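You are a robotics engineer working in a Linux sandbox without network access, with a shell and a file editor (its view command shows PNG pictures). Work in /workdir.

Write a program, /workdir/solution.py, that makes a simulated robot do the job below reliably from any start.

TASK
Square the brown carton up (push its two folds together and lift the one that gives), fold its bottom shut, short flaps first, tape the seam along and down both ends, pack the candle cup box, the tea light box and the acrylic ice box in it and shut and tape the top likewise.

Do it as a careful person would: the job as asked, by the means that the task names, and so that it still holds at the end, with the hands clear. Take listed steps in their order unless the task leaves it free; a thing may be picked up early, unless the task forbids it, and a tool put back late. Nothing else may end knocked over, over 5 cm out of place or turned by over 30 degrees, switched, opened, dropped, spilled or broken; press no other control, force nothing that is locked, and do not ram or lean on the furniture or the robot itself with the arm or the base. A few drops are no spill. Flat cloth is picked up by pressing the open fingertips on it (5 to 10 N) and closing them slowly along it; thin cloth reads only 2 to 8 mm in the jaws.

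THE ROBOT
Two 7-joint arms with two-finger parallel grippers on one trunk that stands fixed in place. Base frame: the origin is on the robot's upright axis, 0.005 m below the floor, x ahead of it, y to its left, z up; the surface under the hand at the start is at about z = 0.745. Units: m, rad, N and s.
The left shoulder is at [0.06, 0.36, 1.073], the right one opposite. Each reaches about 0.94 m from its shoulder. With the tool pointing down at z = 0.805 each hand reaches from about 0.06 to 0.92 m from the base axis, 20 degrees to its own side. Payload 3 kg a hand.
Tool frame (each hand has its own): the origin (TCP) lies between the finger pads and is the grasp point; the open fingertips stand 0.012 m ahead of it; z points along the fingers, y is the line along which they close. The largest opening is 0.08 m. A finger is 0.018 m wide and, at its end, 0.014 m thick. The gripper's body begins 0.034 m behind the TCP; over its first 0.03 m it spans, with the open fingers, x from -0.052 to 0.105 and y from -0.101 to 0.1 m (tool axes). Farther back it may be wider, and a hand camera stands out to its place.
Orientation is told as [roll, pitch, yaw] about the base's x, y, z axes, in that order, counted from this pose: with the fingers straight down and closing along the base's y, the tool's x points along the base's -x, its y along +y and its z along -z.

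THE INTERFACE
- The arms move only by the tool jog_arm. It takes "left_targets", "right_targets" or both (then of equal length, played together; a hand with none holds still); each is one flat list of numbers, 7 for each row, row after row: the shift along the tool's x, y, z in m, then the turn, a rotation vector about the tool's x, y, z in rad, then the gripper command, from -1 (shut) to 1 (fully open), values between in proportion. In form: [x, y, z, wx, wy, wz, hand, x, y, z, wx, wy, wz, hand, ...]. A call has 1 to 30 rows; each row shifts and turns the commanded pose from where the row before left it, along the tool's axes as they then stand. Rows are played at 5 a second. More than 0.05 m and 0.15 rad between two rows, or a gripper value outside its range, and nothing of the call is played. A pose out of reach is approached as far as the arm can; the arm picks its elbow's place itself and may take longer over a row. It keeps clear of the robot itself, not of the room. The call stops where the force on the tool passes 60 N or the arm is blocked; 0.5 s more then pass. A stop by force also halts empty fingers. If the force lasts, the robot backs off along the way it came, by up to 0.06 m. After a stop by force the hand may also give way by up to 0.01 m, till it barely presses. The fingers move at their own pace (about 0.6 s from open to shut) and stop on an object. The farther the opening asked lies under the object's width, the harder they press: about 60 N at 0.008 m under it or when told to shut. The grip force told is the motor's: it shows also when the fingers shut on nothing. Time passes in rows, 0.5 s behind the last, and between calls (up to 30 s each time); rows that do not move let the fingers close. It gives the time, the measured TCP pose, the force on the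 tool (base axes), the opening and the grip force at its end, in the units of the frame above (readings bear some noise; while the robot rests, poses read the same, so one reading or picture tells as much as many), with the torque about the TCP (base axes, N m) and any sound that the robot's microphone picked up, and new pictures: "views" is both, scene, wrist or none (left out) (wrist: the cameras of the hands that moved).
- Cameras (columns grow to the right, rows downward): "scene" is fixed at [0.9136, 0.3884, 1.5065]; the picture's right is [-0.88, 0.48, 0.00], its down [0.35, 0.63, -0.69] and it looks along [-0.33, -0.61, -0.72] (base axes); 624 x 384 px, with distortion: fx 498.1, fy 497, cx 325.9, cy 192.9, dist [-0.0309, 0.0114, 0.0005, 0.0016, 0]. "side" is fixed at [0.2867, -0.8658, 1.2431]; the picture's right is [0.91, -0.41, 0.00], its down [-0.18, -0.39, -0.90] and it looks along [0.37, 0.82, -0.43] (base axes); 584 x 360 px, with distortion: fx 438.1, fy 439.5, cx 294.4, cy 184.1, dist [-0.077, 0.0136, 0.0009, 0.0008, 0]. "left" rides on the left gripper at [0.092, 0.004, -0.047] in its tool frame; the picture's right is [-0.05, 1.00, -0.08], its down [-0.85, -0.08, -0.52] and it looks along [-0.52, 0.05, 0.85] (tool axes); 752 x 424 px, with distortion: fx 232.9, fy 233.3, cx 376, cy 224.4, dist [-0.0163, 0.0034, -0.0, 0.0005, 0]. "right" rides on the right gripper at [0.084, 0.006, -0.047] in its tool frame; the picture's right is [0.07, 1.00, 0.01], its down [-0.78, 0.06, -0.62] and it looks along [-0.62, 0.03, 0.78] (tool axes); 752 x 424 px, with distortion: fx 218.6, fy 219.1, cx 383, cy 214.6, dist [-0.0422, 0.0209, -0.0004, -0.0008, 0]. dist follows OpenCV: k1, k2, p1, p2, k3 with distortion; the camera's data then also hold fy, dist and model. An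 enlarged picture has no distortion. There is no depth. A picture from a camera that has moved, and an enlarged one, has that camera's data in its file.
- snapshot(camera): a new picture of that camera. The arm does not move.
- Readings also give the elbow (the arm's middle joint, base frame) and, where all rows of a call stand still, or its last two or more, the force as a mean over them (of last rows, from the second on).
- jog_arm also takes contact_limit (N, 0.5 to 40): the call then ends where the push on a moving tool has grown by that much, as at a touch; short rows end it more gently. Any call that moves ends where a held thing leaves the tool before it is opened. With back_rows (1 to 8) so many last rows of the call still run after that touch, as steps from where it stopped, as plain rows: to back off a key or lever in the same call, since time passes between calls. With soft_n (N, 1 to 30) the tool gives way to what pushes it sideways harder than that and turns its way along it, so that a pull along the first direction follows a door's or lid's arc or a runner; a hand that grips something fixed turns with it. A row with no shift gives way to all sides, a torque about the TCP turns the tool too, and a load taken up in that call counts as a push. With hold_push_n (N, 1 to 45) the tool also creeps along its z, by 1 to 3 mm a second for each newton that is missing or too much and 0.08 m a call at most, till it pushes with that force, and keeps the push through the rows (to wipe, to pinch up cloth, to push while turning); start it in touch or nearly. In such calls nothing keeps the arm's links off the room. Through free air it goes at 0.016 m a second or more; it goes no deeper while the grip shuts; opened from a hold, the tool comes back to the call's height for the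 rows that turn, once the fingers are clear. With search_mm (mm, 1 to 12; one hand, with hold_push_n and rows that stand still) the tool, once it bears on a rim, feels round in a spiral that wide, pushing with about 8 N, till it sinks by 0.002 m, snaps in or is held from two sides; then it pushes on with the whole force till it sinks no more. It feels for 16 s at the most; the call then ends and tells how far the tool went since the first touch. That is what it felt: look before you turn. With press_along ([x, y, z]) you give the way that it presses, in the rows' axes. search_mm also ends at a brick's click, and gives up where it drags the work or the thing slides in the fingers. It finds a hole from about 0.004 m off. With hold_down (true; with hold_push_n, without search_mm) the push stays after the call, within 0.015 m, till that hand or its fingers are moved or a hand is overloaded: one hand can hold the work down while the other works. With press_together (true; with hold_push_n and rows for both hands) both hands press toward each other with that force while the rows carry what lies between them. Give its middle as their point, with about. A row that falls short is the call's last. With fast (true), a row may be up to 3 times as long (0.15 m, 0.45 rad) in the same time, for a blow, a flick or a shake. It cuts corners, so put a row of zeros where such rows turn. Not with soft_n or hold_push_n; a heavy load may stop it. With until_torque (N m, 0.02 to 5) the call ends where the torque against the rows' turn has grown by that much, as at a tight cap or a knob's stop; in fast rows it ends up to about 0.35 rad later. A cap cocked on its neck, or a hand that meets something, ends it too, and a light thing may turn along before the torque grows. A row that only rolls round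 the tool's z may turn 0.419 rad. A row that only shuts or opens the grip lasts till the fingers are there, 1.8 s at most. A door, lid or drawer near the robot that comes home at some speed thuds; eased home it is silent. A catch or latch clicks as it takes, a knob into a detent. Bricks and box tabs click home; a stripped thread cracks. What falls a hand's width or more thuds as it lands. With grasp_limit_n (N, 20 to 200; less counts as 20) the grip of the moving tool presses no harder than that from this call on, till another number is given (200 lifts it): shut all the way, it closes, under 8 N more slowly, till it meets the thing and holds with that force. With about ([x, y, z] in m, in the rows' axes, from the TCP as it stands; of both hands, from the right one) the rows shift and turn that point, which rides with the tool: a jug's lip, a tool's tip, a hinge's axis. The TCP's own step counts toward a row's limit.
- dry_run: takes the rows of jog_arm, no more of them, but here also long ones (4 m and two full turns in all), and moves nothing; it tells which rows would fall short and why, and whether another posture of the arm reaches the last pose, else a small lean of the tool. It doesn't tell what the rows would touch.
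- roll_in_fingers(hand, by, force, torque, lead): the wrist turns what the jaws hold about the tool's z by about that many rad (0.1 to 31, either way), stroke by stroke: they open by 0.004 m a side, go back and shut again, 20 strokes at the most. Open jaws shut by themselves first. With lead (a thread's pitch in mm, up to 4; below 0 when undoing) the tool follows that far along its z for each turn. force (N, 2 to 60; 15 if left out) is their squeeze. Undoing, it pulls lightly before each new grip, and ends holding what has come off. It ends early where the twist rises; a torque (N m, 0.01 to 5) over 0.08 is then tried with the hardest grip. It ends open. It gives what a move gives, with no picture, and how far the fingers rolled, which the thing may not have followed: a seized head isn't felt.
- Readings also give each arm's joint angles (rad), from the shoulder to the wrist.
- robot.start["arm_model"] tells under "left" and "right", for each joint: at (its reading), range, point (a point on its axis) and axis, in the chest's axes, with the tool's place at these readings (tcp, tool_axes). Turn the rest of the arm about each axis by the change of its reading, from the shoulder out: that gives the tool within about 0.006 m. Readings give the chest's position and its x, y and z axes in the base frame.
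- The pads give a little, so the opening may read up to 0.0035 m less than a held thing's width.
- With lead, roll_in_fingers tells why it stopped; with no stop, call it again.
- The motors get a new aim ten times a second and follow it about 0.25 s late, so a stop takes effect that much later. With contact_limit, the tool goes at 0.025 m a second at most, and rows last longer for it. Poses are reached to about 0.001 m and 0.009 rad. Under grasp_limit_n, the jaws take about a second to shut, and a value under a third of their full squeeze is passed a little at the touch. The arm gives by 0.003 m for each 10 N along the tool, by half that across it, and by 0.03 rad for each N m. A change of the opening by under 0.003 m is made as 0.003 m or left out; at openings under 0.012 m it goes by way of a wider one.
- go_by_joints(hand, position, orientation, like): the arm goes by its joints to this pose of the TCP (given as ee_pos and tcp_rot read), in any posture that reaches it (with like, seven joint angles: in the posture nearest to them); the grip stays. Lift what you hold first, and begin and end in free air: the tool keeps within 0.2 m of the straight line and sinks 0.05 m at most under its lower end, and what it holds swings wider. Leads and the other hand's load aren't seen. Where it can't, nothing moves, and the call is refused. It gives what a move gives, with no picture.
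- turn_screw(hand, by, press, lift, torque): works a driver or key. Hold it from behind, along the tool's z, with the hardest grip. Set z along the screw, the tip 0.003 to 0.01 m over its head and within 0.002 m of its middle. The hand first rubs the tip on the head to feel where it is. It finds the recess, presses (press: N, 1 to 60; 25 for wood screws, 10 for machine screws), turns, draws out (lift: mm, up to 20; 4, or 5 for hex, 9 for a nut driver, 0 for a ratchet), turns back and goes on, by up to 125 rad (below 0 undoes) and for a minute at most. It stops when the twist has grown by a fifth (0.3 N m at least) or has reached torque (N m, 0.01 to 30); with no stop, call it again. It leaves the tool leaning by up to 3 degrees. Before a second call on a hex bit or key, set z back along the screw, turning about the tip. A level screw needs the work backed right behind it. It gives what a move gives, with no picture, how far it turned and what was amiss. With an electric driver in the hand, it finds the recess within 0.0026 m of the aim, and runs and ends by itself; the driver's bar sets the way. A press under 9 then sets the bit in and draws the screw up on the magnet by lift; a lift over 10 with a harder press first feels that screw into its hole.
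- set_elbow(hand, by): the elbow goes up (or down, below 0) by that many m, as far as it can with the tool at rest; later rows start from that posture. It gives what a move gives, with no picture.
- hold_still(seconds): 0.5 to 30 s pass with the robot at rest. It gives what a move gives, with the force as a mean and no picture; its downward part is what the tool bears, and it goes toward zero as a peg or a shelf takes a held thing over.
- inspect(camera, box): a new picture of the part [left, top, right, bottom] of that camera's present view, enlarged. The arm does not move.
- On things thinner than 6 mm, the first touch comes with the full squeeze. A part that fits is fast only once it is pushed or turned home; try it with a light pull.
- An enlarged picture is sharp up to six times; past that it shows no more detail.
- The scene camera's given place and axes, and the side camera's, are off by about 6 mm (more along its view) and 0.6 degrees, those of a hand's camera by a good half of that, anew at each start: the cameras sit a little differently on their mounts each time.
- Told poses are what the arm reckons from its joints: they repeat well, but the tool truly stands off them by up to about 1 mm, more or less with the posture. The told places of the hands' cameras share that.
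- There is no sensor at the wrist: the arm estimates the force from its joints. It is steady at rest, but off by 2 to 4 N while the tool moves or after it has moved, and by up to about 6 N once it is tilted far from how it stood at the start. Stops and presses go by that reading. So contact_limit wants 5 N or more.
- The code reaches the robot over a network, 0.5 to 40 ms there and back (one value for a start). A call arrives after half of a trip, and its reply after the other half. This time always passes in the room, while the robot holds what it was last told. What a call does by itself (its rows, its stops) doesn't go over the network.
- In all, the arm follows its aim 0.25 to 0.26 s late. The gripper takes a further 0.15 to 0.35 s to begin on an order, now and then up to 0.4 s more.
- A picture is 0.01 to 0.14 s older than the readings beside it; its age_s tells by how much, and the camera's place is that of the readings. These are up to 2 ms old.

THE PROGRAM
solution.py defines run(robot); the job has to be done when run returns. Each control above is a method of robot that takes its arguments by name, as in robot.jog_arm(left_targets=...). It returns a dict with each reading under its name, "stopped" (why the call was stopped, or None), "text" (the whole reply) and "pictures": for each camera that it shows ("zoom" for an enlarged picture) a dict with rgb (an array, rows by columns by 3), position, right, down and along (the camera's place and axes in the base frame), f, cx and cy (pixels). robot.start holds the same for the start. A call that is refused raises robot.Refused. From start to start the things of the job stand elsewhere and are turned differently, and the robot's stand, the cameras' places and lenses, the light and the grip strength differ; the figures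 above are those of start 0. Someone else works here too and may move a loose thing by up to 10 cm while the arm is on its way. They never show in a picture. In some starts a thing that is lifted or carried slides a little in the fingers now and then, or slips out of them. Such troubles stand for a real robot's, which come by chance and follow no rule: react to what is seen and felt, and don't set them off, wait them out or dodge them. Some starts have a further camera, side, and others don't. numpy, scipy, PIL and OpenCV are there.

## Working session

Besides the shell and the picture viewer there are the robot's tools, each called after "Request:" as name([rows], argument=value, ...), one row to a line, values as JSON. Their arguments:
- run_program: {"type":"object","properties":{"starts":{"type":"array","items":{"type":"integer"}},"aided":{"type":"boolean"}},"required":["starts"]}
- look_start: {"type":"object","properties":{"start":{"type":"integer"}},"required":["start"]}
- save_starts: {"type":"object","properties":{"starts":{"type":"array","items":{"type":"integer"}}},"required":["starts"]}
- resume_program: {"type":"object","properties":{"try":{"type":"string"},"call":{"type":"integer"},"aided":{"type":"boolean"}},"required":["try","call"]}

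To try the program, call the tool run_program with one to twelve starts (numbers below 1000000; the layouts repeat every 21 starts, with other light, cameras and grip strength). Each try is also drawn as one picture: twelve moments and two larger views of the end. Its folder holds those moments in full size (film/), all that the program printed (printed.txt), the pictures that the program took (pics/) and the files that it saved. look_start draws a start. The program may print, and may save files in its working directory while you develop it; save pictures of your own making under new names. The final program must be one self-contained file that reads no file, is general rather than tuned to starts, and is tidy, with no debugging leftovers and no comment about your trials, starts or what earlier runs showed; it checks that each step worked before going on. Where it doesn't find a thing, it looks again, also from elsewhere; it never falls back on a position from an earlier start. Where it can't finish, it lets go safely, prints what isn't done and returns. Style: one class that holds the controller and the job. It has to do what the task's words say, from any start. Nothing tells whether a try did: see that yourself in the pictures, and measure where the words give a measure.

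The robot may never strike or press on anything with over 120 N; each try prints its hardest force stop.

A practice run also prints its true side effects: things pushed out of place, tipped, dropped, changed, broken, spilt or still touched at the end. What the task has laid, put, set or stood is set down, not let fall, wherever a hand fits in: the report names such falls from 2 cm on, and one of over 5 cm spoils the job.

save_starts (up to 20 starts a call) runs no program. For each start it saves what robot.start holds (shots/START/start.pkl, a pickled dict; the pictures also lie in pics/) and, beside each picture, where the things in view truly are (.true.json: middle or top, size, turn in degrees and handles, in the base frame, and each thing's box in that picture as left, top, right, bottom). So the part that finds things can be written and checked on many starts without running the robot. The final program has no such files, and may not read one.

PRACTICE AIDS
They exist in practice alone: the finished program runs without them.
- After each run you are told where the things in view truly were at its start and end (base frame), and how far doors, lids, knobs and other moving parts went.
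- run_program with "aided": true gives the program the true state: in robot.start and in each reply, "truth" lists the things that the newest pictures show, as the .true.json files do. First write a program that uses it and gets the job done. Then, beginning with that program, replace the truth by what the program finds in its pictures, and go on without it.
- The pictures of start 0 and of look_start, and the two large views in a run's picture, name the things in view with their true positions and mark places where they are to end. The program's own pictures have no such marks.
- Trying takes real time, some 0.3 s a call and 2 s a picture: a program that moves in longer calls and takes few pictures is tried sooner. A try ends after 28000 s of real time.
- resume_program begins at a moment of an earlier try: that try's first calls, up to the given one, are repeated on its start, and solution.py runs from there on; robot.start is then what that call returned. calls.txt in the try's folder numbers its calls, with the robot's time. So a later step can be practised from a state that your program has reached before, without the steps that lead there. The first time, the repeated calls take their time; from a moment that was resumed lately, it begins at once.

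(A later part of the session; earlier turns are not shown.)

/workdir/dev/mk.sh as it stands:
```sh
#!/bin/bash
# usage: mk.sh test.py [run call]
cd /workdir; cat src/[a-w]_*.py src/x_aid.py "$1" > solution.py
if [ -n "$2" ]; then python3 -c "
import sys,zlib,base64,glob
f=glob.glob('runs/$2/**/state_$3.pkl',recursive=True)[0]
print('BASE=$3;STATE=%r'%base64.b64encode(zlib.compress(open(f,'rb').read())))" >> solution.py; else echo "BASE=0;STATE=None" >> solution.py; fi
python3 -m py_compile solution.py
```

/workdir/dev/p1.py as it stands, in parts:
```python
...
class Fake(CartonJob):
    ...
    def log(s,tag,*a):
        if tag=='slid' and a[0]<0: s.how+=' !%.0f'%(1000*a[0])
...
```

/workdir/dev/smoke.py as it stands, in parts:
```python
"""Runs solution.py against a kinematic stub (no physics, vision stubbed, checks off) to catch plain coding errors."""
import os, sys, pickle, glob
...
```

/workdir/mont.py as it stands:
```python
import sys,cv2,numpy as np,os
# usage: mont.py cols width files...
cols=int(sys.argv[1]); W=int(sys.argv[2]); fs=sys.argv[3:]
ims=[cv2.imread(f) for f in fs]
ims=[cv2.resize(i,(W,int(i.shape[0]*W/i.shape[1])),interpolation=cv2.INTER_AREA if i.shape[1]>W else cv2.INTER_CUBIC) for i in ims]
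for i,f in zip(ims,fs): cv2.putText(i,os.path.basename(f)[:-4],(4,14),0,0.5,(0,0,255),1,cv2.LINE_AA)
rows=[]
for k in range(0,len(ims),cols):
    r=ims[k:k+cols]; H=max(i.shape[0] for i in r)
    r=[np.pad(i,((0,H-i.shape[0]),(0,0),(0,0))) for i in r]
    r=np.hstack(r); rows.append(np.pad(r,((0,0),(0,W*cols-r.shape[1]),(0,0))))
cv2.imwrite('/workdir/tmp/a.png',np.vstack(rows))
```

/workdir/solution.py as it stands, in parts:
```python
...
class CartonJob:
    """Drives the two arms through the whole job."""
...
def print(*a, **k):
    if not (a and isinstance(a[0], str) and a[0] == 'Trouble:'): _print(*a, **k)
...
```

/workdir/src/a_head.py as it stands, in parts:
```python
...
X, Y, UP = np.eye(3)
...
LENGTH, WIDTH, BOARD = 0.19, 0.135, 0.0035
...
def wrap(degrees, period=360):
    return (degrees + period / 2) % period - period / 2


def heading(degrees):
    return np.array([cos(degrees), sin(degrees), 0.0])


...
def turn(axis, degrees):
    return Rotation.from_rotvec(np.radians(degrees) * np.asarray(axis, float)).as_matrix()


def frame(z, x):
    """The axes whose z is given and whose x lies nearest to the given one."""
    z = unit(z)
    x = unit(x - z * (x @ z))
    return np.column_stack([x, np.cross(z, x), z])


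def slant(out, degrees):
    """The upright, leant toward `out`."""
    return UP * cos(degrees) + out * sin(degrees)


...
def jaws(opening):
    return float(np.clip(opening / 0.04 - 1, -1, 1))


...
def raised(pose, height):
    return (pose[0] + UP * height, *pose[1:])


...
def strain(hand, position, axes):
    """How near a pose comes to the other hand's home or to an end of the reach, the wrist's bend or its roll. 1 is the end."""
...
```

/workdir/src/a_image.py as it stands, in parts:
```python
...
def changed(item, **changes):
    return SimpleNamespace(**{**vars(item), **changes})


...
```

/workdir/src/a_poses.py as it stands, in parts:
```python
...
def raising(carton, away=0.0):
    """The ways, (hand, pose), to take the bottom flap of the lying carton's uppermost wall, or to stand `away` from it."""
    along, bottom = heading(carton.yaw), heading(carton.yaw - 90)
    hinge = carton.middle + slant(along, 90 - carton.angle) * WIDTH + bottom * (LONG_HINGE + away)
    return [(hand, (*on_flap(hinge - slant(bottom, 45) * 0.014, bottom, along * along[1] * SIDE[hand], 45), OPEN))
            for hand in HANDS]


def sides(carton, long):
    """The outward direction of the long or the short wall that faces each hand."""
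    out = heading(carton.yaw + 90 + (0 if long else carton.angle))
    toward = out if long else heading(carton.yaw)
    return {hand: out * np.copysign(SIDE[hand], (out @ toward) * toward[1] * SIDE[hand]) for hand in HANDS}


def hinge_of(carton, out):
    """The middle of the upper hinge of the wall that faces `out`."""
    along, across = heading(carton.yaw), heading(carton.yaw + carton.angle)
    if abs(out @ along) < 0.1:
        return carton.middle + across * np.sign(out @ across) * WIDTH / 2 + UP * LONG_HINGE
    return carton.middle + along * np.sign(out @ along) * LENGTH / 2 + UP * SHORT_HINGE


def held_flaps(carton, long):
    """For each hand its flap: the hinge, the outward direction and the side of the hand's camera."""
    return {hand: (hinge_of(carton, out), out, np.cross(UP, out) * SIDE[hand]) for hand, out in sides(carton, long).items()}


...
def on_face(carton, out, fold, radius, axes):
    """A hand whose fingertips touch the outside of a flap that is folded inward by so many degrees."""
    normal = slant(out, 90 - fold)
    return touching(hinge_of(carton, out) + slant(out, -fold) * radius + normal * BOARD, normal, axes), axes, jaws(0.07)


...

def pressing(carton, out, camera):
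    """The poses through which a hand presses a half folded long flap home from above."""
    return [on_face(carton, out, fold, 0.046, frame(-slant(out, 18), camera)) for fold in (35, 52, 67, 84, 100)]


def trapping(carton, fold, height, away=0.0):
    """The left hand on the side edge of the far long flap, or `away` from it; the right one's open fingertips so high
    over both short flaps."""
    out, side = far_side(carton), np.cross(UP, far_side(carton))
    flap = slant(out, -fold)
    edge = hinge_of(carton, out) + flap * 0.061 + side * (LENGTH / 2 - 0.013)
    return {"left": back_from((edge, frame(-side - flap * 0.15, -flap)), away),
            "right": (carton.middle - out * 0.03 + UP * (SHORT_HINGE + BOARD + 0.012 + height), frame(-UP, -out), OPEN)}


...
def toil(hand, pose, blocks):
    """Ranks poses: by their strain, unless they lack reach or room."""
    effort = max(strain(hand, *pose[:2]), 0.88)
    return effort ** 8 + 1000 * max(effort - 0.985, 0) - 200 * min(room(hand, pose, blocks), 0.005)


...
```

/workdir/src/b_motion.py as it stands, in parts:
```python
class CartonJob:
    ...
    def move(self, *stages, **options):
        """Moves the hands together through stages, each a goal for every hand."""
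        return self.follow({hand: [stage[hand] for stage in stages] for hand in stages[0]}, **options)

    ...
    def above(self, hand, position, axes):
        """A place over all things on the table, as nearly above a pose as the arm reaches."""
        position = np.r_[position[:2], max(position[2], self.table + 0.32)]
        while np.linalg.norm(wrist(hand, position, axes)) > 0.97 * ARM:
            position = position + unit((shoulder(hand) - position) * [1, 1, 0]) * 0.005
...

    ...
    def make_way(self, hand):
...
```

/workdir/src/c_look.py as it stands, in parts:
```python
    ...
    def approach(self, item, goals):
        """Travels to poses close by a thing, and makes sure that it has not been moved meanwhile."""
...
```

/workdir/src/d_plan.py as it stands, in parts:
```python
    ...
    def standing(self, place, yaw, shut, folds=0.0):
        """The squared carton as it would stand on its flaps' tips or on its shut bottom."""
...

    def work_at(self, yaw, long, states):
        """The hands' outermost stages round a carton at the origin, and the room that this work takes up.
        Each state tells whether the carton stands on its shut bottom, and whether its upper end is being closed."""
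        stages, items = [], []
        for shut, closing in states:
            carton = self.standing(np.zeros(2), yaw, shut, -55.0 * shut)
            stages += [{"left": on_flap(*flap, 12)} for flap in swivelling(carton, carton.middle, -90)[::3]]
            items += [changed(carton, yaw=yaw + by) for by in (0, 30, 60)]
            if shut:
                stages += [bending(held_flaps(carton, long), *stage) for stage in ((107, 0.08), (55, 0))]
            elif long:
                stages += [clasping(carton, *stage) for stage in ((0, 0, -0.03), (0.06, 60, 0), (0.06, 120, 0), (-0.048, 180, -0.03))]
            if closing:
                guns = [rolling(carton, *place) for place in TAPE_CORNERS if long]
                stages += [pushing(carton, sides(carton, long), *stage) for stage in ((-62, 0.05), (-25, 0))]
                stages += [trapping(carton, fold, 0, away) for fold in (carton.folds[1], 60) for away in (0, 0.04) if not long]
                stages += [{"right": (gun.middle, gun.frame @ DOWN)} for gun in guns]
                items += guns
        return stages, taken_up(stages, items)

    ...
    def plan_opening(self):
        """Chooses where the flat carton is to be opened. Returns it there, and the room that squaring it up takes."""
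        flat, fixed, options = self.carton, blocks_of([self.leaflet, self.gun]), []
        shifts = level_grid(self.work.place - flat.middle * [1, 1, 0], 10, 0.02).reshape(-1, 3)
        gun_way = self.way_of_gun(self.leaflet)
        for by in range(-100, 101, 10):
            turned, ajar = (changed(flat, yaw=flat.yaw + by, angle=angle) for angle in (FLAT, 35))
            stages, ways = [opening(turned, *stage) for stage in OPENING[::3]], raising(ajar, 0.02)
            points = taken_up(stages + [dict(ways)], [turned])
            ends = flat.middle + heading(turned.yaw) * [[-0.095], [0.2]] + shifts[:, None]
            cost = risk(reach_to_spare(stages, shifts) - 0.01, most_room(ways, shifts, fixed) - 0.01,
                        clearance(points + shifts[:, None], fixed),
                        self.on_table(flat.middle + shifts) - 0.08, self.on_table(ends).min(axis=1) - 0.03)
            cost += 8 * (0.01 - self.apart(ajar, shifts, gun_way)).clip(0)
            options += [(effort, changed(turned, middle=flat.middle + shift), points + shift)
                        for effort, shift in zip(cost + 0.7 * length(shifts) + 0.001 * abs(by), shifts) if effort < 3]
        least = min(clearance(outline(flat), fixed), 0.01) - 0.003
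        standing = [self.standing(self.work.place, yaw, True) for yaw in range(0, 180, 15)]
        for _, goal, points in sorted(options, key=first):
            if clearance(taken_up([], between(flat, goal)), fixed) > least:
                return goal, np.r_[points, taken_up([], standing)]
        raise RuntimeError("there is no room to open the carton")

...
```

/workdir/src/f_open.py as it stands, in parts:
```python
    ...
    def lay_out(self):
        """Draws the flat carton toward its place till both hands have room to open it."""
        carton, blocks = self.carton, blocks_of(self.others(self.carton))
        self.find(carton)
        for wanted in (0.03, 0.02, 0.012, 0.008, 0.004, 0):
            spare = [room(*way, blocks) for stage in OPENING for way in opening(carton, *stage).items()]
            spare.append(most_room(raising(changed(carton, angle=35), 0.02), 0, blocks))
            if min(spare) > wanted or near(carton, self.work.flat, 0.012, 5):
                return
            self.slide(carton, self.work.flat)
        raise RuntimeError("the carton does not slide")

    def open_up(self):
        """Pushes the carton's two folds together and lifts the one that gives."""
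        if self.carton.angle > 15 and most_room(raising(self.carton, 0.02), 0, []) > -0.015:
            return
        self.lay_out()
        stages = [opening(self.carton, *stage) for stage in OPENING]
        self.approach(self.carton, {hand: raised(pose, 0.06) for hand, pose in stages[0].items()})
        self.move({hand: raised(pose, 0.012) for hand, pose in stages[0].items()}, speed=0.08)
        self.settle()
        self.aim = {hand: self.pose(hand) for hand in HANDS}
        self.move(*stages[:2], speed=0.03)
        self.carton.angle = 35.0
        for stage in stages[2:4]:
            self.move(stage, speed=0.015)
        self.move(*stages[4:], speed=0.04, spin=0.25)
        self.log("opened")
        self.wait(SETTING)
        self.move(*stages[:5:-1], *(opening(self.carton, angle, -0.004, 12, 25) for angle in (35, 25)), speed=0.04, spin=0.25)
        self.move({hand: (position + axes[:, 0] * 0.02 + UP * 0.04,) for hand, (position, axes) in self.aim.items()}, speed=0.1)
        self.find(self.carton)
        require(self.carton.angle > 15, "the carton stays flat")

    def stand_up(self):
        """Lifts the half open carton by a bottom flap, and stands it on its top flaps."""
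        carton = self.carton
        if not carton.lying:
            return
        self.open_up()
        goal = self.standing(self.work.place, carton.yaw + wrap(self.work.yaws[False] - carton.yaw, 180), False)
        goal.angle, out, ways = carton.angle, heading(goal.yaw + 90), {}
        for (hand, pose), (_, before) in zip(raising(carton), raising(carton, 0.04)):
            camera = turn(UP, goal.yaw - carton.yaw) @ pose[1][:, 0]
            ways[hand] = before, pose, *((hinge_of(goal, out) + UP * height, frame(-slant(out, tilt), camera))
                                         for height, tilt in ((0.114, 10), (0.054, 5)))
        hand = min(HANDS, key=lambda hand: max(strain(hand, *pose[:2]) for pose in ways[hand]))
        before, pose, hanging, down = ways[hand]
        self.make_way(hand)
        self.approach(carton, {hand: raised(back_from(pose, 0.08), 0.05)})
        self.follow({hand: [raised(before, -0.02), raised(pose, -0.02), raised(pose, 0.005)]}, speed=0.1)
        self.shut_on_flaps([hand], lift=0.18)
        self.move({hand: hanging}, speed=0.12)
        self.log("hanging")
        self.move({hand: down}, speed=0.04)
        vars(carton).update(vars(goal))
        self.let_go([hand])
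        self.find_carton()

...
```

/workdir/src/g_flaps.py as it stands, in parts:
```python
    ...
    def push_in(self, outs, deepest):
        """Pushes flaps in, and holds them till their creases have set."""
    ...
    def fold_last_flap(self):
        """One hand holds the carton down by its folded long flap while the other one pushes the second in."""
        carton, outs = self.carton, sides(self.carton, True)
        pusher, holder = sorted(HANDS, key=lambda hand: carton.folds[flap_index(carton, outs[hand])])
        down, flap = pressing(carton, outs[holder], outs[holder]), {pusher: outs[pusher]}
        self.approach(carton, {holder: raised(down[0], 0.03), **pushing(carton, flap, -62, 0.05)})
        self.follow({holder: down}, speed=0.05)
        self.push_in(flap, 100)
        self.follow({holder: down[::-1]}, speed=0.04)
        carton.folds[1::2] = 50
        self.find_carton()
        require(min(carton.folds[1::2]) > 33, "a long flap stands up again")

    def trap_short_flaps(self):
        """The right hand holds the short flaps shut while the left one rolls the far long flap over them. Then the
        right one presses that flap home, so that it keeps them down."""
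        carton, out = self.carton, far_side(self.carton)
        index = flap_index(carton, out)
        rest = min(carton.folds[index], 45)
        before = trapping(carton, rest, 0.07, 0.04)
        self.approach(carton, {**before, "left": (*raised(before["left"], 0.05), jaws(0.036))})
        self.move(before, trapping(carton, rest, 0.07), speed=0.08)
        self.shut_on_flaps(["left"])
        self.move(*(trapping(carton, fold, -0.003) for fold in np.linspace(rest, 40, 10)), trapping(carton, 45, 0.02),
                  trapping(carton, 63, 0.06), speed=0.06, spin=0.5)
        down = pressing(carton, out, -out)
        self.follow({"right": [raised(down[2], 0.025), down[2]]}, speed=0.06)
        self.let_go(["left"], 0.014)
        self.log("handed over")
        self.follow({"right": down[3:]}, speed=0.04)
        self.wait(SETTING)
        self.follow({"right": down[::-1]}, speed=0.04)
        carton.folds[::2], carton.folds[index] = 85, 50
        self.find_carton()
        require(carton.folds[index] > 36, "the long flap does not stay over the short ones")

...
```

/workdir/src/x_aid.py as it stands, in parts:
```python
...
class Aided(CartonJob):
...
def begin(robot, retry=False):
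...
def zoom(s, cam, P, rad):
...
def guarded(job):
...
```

```bash
cd /workdir && cp -r src old/src_ctx18a && cat > tmp/e.py <<'E'
import sys; sys.path.insert(0,'dev'); from sub import *
sub('src/a_poses.py','''def sides(carton, long):''','''def dangling(pose, carton, goal, height):
    """Where a hand's pose on that flap comes to when the carton hangs so high over a goal."""
    out, camera = heading(goal.yaw + 90), turn(UP, goal.yaw - carton.yaw) @ pose[1][:, 0]
    return hinge_of(goal, out) + UP * (0.054 + height), frame(-slant(out, 5 + 83 * height), camera)


def sides(carton, long):''')
cut('src/a_poses.py','def pressing(','def trapping(','''def pressing(carton, out):
    """The poses through which a hand presses a half folded long flap home from above."""
    return [on_face(carton, out, fold, 0.046, frame(-slant(out, 18), -out)) for fold in (35, 52, 67, 84, 100)]


def bracing(carton, hand):
    """The poses through which a hand presses its half folded long flap home with one finger, till the other one
    stands against the wall below."""
    hinge, out, camera = held_flaps(carton, True)[hand]
    axes, gap = frame(-slant(out, 35), camera), 0.06
    edge = axes[:, 2] * 0.012 + slant(out, -55) * gap / 2
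    return [(hinge + slant(out, -fold) * 0.0445 + slant(out, 90 - fold) * BOARD - edge, axes, jaws(gap))
            for fold in (35, 52, 67, 84, 98)]


''')
sub('src/g_flaps.py',[('pressing(carton, outs[holder], outs[holder])','bracing(carton, holder)'),('pressing(carton, out, -out)','pressing(carton, out)'),
 ('"""One hand holds the carton down by its folded long flap while the other one pushes the second in."""','"""One hand braces the carton at its folded long flap while the other one pushes the second in."""')][0],
 ('pressing(carton, out, -out)','pressing(carton, out)'),
 ('"""One hand holds the carton down by its folded long flap while the other one pushes the second in."""','"""One hand braces the carton at its folded long flap while the other one pushes the second in."""'),
 ('''        self.push_in(flap, 100)''','''        self.log("braced")
        self.push_in(flap, 100)'''))
sub('src/d_plan.py',('''    def work_at(''','''    def upended(self, carton):
        """The carton on its flaps' tips at the place of the work, turned the shortest way for work on the short flaps."""
        yaw = carton.yaw + wrap(self.work.yaws[False] - carton.yaw, 180)
        return changed(self.standing(self.work.place, yaw, False), angle=carton.angle)

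    def ways_to_raise(self, carton, away):
        """The ways to the lying carton's flap of those hands that reach the place where it is to stand."""
        ways, goal = raising(carton, away), self.upended(carton)
        return [(hand, pose) for hand, pose in ways if strain(hand, *dangling(pose, carton, goal, 0.06)) < 0.995] or ways

    def work_at('''),('raising(ajar, 0.02)','self.ways_to_raise(ajar, 0.02)'))
sub('src/f_open.py',('raising(changed(carton, angle=35), 0.02)','self.ways_to_raise(changed(carton, angle=35), 0.02)'),
 ('raising(self.carton, 0.02)','self.ways_to_raise(self.carton, 0.02)'),
 ('''        goal = self.standing(self.work.place, carton.yaw + wrap(self.work.yaws[False] - carton.yaw, 180), False)
        beyond = 135''','''        goal = changed(self.upended(carton), angle=90.0)
        beyond = 135'''))
cut('src/f_open.py','        goal = self.standing(','        self.make_way(hand)\n        self.approach(carton, {hand: raised(back_from','''        hand, before = min(self.ways_to_raise(carton, 0.04), key=lambda way: toil(*way, []))
        pose, goal = dict(raising(carton))[hand], self.upended(carton)
''')
sub('src/f_open.py',('self.move({hand: hanging}, speed=0.12)','self.move({hand: dangling(pose, carton, goal, 0.06)}, speed=0.12)'),('self.move({hand: down}, speed=0.04)','self.move({hand: dangling(pose, carton, goal, 0)}, speed=0.04)'))
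E
python3 tmp/e.py; cat dev/p1.py; dev/mk.sh dev/retry.py && OMP_NUM_THREADS=1 python3 dev/smoke.py; cat dev/t_tape.py; ls runs/114_start100/state* runs/114_start76/state*
```

```text
import sys,pickle,time,glob
exec(''.join(open(f).read() for f in sorted(glob.glob('src/[a-w]_*.py'))))
np.set_printoptions(precision=2,suppress=True,linewidth=200)
S=pickle.load(open('data/scenes.pkl','rb'))
def table_frame(k):
    tb,I,E=S[k]; n=min(E,key=lambda e:e[0]@heading(I[5].yaw+90)); th=bearing(-n[0])-90; R=turn(UP,-th)
    return th,R,np.array([-[o for m,o in E if (R@m)[0]<-0.9][0],-n[1],0])
def far(I): return length((I[4].middle+axes_of(I[4])@ROLL_TOP-shoulder('right'))[:2])
def synth(k):
    rng=np.random.default_rng(k); most=max(far(s[1]) for s in S[:21]) if isinstance(S,list) else max(far(S[i][1]) for i in range(21))
    while True:
        r,a,g,l=rng.integers(0,21,4); tb,_,E=pickle.loads(pickle.dumps(S[r])); th,R,o=table_frame(r); I=[]
        for n,src in enumerate((a,a,a,a,g,l)):
            i=pickle.loads(pickle.dumps(S[src][1][n])); t2,R2,o2=table_frame(src)
            i.middle=R.T@(R2@i.middle-o2+o)+UP*(tb-S[src][0]); i.yaw=wrap(i.yaw-t2+th); i.size=BOXES.get(i.name); I.append(i)
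        if far(I)<=most and all(clearance(outline(I[n]),blocks_of(I[:n]))>0.012 and all(clearance(outline(x),blocks_of([I[n]]))>0.012 for x in I[:n]) for n in (4,5)): return tb,I,E
class Fake(CartonJob):
    def __init__(s,k):
        s.table,I,s.table_edges=synth(k) if k>=1000 else pickle.loads(pickle.dumps(S[k%21])); s.boxes=I[:3]; s.carton,s.gun,s.leaflet=I[3:]; s.txt=''; [setattr(b,'size',BOXES[b.name]) for b in s.boxes]; s.table_edges.append(short_of_wall(s.leaflet,s.table_edges)); s.moves=[]; s.gone=[]
        if 20<k<1000:
            rng=np.random.default_rng(k); P=np.array([b.middle for b in s.boxes])
            while True:
                for b,p in zip(s.boxes,rng.permutation(P)): b.middle=np.r_[p[:2]+rng.uniform(-0.05,0.05,2),s.table+b.size[2]/2]; b.yaw=rng.uniform(0,180)
                if all(clearance(outline(b),blocks_of(s.others(b)))>0.018 and s.on_table(outline(b)).min()>0.03 for b in s.boxes): break
    def find(s,i): pass
    make_way=approach=withdraw=lambda s,*a,**k: None
    def tow(s,h,p,i,st): s.how='%s%.0f'%('boss' if p[2]==1 else 'tow',np.degrees(np.arccos(-p[1][2,2])))
    def drag(s,h,p,i,st): s.how='drag'+('%.0f'%(1000*length((p[0]+p[1]@[0,-0.025,0.012]-i.middle-axes_of(i)@ROLL_TOP))) if i.name=='tape gun' else '')
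    def log(s,tag,*a):
        if tag=='slid' and a[0]<0: s.how+=' !%.0f'%(1000*a[0])
    def slide(s,i,g,t='(slide)'):
        if t: g0=g; g=changed(i); CartonJob.slide(s,g,g0); t='(%s %.0fcm)'%(s.how,100*length(g.middle-i.middle))
        s.txt+=' %s%s%s'%(i.name[:3],t,'(%.2f %.2f %.0f)'%(*g.middle[:2],g.yaw) if 1<len(sys.argv)<7 else ''); s.moves.append((changed(i),g)); i.middle,i.yaw=g.middle,g.yaw
    def take(s,i,gs,*a): s.slide(i,gs[0],'')
    squared=False
    def bring_carton(s,p):
        if length((p-s.carton.middle)[:2])>0.012: s.slide(s.carton,changed(s.carton,middle=np.r_[p[:2],s.carton.middle[2]]),'')
    def set_down(s,g): pass
    def make_room(s,b): s.__dict__.setdefault('busy',b); CartonJob.make_room(s,b)
def one(k):
    j=Fake(k); t=time.time(); flat0=changed(j.carton); j.gun_home=changed(j.gun)
    try:
        j.make_room_to_open(); j.lay_out(); j.txt+=' |'; j.carton=changed(j.work.flat,angle=35.); j.fetch_gun(); j.squared=True; j.carton=j.standing(j.work.place,j.work.yaws[True],False,50.); j.txt+=' |'; j.make_room_to_tape(); j.clear_away(j.gun,j.work.whole_room); j.restore_carton(); j.txt+='' if j.free_grips(j.gun) else ' NOGUN'; j.work.room_ahead=np.zeros((0,3)); j.carton=j.standing(j.work.place,j.work.yaws[False],True,-55.); j.txt+=' |'; [(j.clear_away(b,np.zeros((0,3)),[12*('ice' not in b.name)]),j.boxes.pop(0),j.gone.append(b)) for b in j.boxes[:]]; j.carton=j.standing(j.work.place,j.work.yaws[True],True,90.); j.txt+=' |'; j.put_gun_back()
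    except RuntimeError as e: j.txt+=' !!%s'%e
    print(k,j.work.place[:2],list(j.work.yaws.values()),j.txt,'%.0fs'%(time.time()-t),flush=True)
    im=np.full((300,370,3),255,np.uint8); px=lambda P:(int((0.7-P[1])/0.004),int((1.3-P[0])/0.004))
    for n,o in j.table_edges: cv2.line(im,px(n*o+np.cross(UP,n)*2),px(n*o-np.cross(UP,n)*2),(255,0,0))
    def dr(i,c):
        for a,b in edges_of(shape(i)[0]): cv2.line(im,px(a),px(b),c)
    dr(flat0,(210,210,210))
    for a,b in j.moves: dr(a,(210,210,210)); cv2.line(im,px(a.middle),px(b.middle),(0,0,255))
    if hasattr(j.work,'flat'): dr(j.work.flat,(0,160,255))
    for i in j.others(flat0)+j.gone+[j.carton]: dr(i,(0,100,0))
    for p in j.work.whole_room[j.work.whole_room[:,2]<j.table+0.07]: cv2.circle(im,px(p),0,(255,0,255))
    for p in getattr(j,"busy",np.zeros((0,3))):
        if p[2]<j.table+0.08: cv2.circle(im,px(p),0,(255,200,0))
    cv2.putText(im,str(k),(4,16),0,0.6,(0,0,255),2); return im
if __name__=='__main__':
    from multiprocessing import Pool
    ims=Pool(2).map(one,[int(a) for a in sys.argv[1:]] or range(21),1)
    while len(ims)%6 and len(ims)>6: ims.append(ims[0]*0)
    cv2.imwrite('tmp/a.png',np.vstack([np.hstack(ims[i:i+6]) for i in range(0,len(ims),6)]))
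The carton is packed, shut and taped.
506 calls

def run(robot):
    s = begin(robot); s.until = s.done + 1 + (s.done == 10)
    far = Aided.tape_far_end
    Aided.tape_far_end = lambda s: (s.settle(['right'], grasp_limit_n=22), far(s))
    guarded(s)
runs/114_start100/state_114.pkl
runs/114_start100/state_12.pkl
runs/114_start100/state_131.pkl
runs/114_start100/state_142.pkl
runs/114_start100/state_162.pkl
runs/114_start100/state_174.pkl
runs/114_start100/state_69.pkl
runs/114_start100/state_99.pkl
runs/114_start76/state_114.pkl
runs/114_start76/state_12.pkl
runs/114_start76/state_131.pkl
runs/114_start76/state_142.pkl
runs/114_start76/state_196.pkl
runs/114_start76/state_208.pkl
runs/114_start76/state_285.pkl
runs/114_start76/state_380.pkl
runs/114_start76/state_397.pkl
runs/114_start76/state_410.pkl
runs/114_start76/state_422.pkl
runs/114_start76/state_435.pkl
runs/114_start76/state_458.pkl
runs/114_start76/state_460.pkl
runs/114_start76/state_482.pkl
runs/114_start76/state_484.pkl
runs/114_start76/state_505.pkl
runs/114_start76/state_507.pkl
runs/114_start76/state_518.pkl
runs/114_start76/state_538.pkl
runs/114_start76/state_553.pkl
runs/114_start76/state_566.pkl
runs/114_start76/state_648.pkl
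runs/114_start76/state_667.pkl
runs/114_start76/state_668.pkl
runs/114_start76/state_70.pkl
runs/114_start76/state_99.pkl
```

```bash
cd /workdir && cat > dev/t_one.py <<'E'

def run(robot):
    s = begin(robot); s.until = s.done + 1
    log = Aided.log
    def more(s, tag, *a):
        log(s, tag, *a)
        if tag in ('braced', 'pushed'): zoom(s, 'scene', s.carton.middle + UP * 0.05, 0.16)
    Aided.log = more
    guarded(s)
E
dev/mk.sh dev/t_one.py 114_start100 174; (OMP_NUM_THREADS=1 python3 dev/p1.py > tmp/p1.txt 2>&1 &)
```

```text
(no output)
```

Request:
resume_program(try="114_start100", call=174, aided=true)

```text
start 100: the program ran to its end; ended at 539 s after 19 calls; force stops 0; side effects: none; picture: runs/115_start100/film.png
truly, at the start (base frame, m): brown carton middle [0.633, -0.108, 0.739], turned -49.0 degrees; candle cup box middle [0.797, 0.009, 0.758], turned 81.0 degrees; brown carton inside top [0.599, -0.137, 0.808], turned -49.0 degrees; tea light box middle [0.603, 0.132, 0.756], turned 58.0 degrees; acrylic ice box middle [0.516, 0.179, 0.757], turned 110.0 degrees; brown carton back bottom flap middle [0.656, -0.266, 0.747], turned to 0.0 degrees (shut 90.0, open 0.0); brown carton right bottom flap middle [0.677, -0.284, 0.741], turned to -0.0 degrees (shut 90.0, open 0.0); brown carton back wall middle [0.721, -0.21, 0.747], turned to 178.0 degrees (shut 90.0, open 0.0); brown carton front bottom flap middle [0.568, -0.163, 0.739], turned to 0.0 degrees (shut 90.0, open 0.0); brown carton left bottom flap middle [0.553, -0.14, 0.745], turned to 0.0 degrees (shut 90.0, open 0.0); brown carton right wall middle [0.739, -0.231, 0.741], turned to 2.0 degrees (shut 90.0, open 0.0); red tape gun middle [0.688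, -0.446, 0.766], turned -41.0 degrees; brown carton left top flap middle [0.676, -0.034, 0.745], turned to 0.0 degrees (shut 90.0, open 0.0); brown carton left wall middle [0.615, -0.087, 0.745], turned to 2.0 degrees (shut 90.0, open 0.0); brown carton back top flap middle [0.785, -0.155, 0.747], turned to 0.0 degrees (shut 90.0, open 0.0); brown carton front top flap middle [0.697, -0.052, 0.739], turned to 0.0 degrees (shut 90.0, open 0.0)
truly, at the end (base frame, m): brown carton middle [0.609, 0.085, 0.856], turned -180.0 degrees; candle cup box middle [0.452, -0.549, 0.758], turned 81.0 degrees; brown carton inside top [0.609, 0.015, 0.9], turned -180.0 degrees; tea light box middle [0.813, 0.165, 0.756], turned 29.0 degrees; acrylic ice box middle [0.486, -0.287, 0.757], turned 140.0 degrees; brown carton back bottom flap middle [0.606, -0.027, 0.927], turned to 52.6 degrees (shut 90.0, open 0.0); brown carton front bottom flap middle [0.609, 0.059, 0.93], turned to 46.8 degrees (shut 90.0, open 0.0); brown carton right bottom flap middle [0.545, 0.015, 0.904], turned to 87.7 degrees (shut 90.0, open 0.0); brown carton right wall middle [0.511, 0.015, 0.856], turned to 88.7 degrees (shut 90.0, open 0.0); brown carton back wall middle [0.606, -0.054, 0.856], turned to 91.3 degrees (shut 90.0, open 0.0); brown carton left bottom flap middle [0.67, 0.016, 0.904], turned to 87.3 degrees (shut 90.0, open 0.0); brown carton right top flap middle [0.511, 0.015, 0.775], turned to 1.1 degrees (shut 90.0, open 0.0); brown carton back top flap middle [0.606, -0.053, 0.771], turned to 1.6 degrees (shut 90.0, open 0.0); brown carton front top flap middle [0.609, 0.084, 0.771], turned to 1.5 degrees (shut 90.0, open 0.0); brown carton left wall middle [0.704, 0.015, 0.856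], turned to 88.7 degrees (shut 90.0, open 0.0); brown carton left top flap middle [0.705, 0.015, 0.775], turned to -1.2 degrees (shut 90.0, open 0.0)
truly, parts that move: brown carton back bottom flap turns from 90 (shut) to 0 (open) degrees: 0 at the start, -27.7 to 90.3 on the way, 52.6 at the end; brown carton right bottom flap turns from 90 (shut) to 0 (open) degrees: -0 at the start, -25.3 to 116 on the way, 87.7 at the end; brown carton back wall turns from 90 (shut) to 0 (open) degrees: 178 at the start, 45.1 to 178 on the way, 91.3 at the end; brown carton front bottom flap turns from 90 (shut) to 0 (open) degrees: 0 at the start, -0.2 to 83 on the way, 46.8 at the end; brown carton left bottom flap turns from 90 (shut) to 0 (open) degrees: 0 at the start, -24.4 to 114.6 on the way, 87.3 at the end; brown carton right wall turns from 90 (shut) to 0 (open) degrees: 2 at the start, 2 to 134.9 on the way, 88.7 at the end; brown carton left top flap turns from 90 (shut) to 0 (open) degrees: 0 at the start, -1.8 to 0 on the way, -1.2 at the end; brown carton left wall turns from 90 (shut) to 0 (open) degrees: 2 at the start, 2 to 134.9 on the way, 88.7 at the end
Stopped (until). Not done: taping the bottom, and all that follows it.
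```

```bash
cd /workdir && cat runs/115_*/log.txt | cut -c1-220; cat tmp/p1.txt | sort -n; python3 mont.py 2 700 runs/115_*/pics/*zoom*.png
```

```text
176 approach: carton off [-1.  0. -0.] yaw 0.2 ang 89.0 | there off [-0.  1. -0.] yaw -0.2 ang 88.7 | gain 0.00 support 0.40
179 braced:  L[0.2 3.1 1.6] R[-2.4 -0.8 10.7] | th 88.8 bb=90 lb=90 rb=90 ft=2 mid [0.608 0.018 0.856] yaw 180.0 T [-0.     0.001 -1.   ]
185 pushed:  L[ 0.8  5.3 13.6] R[-0.3 -1.5  8.1] | th 88.8 bb=90 fb=79 lb=90 rb=90 bt=4 mid [0.608 0.013 0.856] yaw 179.9 T [ 0.    -0.001 -1.   ]
193 found: carton off [-0. -0. -0.] yaw 0.1 ang 88.9 support 0.48
193 carton: off [-0. -0. -0.] yaw 0.1 ang 89.0 folds [85. 53. 85. 48.] || th 88.7 bb=53 fb=47 lb=87 rb=88 mid [0.607 0.015 0.856] yaw 180.0 T [-0.     0.001 -1.   ]
== 193 step 10 fold_last_flap t=539
0 [ 0.56 -0.02] [0, -90]  can tea acr | | | | 18s
1 [ 0.58 -0.03] [0, -90]  can tea acr car(drag 13cm) | | | | 18s
2 [ 0.61 -0.02] [0, -90]  can tea acr car(drag 11cm) | tap(tow12 11cm) | acr | car acr | tap(tow12 11cm) 19s
3 [ 0.56 -0.02] [0, -80]  acr can(tow22 5cm) can tea car(drag 5cm) | | | | 16s
4 [ 0.56 -0.02] [0, -90]  can tea acr car(drag 10cm) | tap(tow12 11cm) | acr | tea | tap(tow12 11cm) 23s
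5 [0.56 0.  ] [0, -90]  can tea acr car(drag 7cm) | tap(boss14 13cm) | | | tap(boss14 13cm) 19s
6 [ 0.56 -0.02] [0, -80]  can tea acr car(drag 6cm) | tap(boss23 13cm) | | | tap(boss23 13cm) 21s
7 [ 0.62 -0.13] [0, -90]  can tea car(drag 16cm) | tea tap(drag22 18cm) | | tea car | tap(boss14 12cm) tap(boss23 3cm) 14s
8 [0.53 0.  ] [0, -80]  can tea acr car(drag 20cm) | tap(drag34 22cm) | | tea | tap(boss23 14cm) tap(drag22 6cm) 20s
9 [ 0.54 -0.13] [10, -80]  can tea acr car(drag 21cm) | tap(drag22 18cm) | | | tap(boss23 15cm) 18s
10 [0.5  0.16] [10, -80]  can tea acr car(drag 13cm) | tap(drag40 17cm) | | | tap(tow24 14cm) 17s
11 [ 0.56 -0.02] [0, -90]  can tea acr car(drag 6cm) | | | | 17s
12 [ 0.59 -0.03] [0, -90]  tea acr car(drag 11cm) | tap(boss23 14cm) | | car car | tap(boss23 14cm) 21s
13 [ 0.61 -0.02] [0, -90]  can tea acr car(drag 22cm) | | tap | | tap 33s
14 [0.48 0.06] [10, -90]  can tea acr car(drag 10cm) | | | | 17s
15 [ 0.59 -0.06] [0, -80]  can tea car(drag 19cm) | tap(tow12 16cm) | can | car tea | tap(tow12 16cm) 19s
16 [0.61 0.02] [0, -80]  can tea acr car(drag 11cm) | | | | 16s
17 [0.56 0.02] [0, -90]  can tea acr car(drag 3cm) | | | | 17s
18 [0.46 0.08] [10, -90]  can tea acr car(drag 13cm) | | | | 19s
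19 [0.51 0.03] [5, -90]  can tea car(drag 13cm) | | | car | 12s
20 [ 0.58 -0.03] [0, -90]  can tea acr car(drag 17cm) | tap(tow12 15cm) | | | tap(tow12 15cm) 22s
```

View /workdir/tmp/a.png

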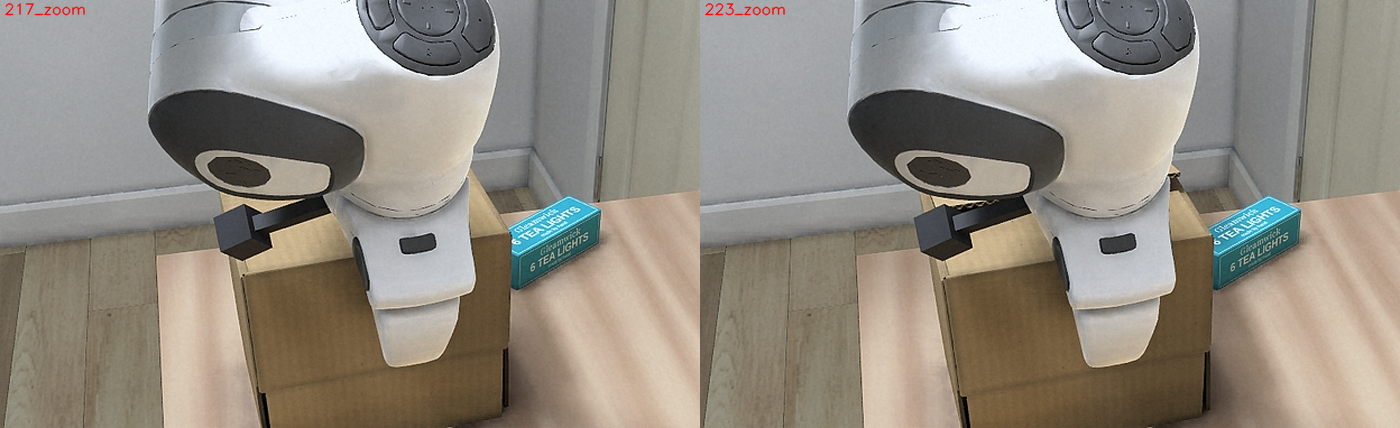

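```bash
cd /workdir && sed -i 's/axes, gap = frame(-slant(out, 35), camera), 0.06$/axes, gap = frame(-slant(out, 35), camera), 0.057/' src/a_poses.py && cat > dev/final.sh <<'E'
#!/bin/bash
cd /workdir; python3 - <<'P'
import glob, re
s = ''.join(open(f).read() for f in sorted(glob.glob('src/[a-w]_*.py')))
s = re.sub(r'^ *self\.log\(.*\n', '', s, flags=re.M)
s = re.sub(r'\n+(class |# ------)', r'\n\n\n\1', s)
s = re.sub(r'\n+(    # ------)', r'\n\n\1', s)
open('solution.py', 'w').write(s.rstrip() + '\n\n\ndef run(robot):\n    CartonJob(robot).run()\n')
P
python3 -m py_compile solution.py; wc solution.py
E
chmod +x dev/final.sh; dev/final.sh; OMP_NUM_THREADS=1 python3 dev/smoke.py; awk 'length>120' solution.py | wc -l; python3 -m pyflakes solution.py 2>&1 | head -3; which black ruff autopep8 yapf; python3 -c "
print([(n,n%21) for n in range(114,140)])"
```

```text
  1906  12221 101461 solution.py
The carton is packed, shut and taped.
506 calls
73
python3.13: No module named pyflakes
[(114, 9), (115, 10), (116, 11), (117, 12), (118, 13), (119, 14), (120, 15), (121, 16), (122, 17), (123, 18), (124, 19), (125, 20), (126, 0), (127, 1), (128, 2), (129, 3), (130, 4), (131, 5), (132, 6), (133, 7), (134, 8), (135, 9), (136, 10), (137, 11), (138, 12), (139, 13)]which: no black in (/usr/local/sbin:/usr/local/bin:/usr/sbin:/usr/bin:/sbin:/bin)
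which: no ruff in (/usr/local/sbin:/usr/local/bin:/usr/sbin:/usr/bin:/sbin:/bin)
which: no autopep8 in (/usr/local/sbin:/usr/local/bin:/usr/sbin:/usr/bin:/sbin:/bin)
which: no yapf in (/usr/local/sbin:/usr/local/bin:/usr/sbin:/usr/bin:/sbin:/bin)
```

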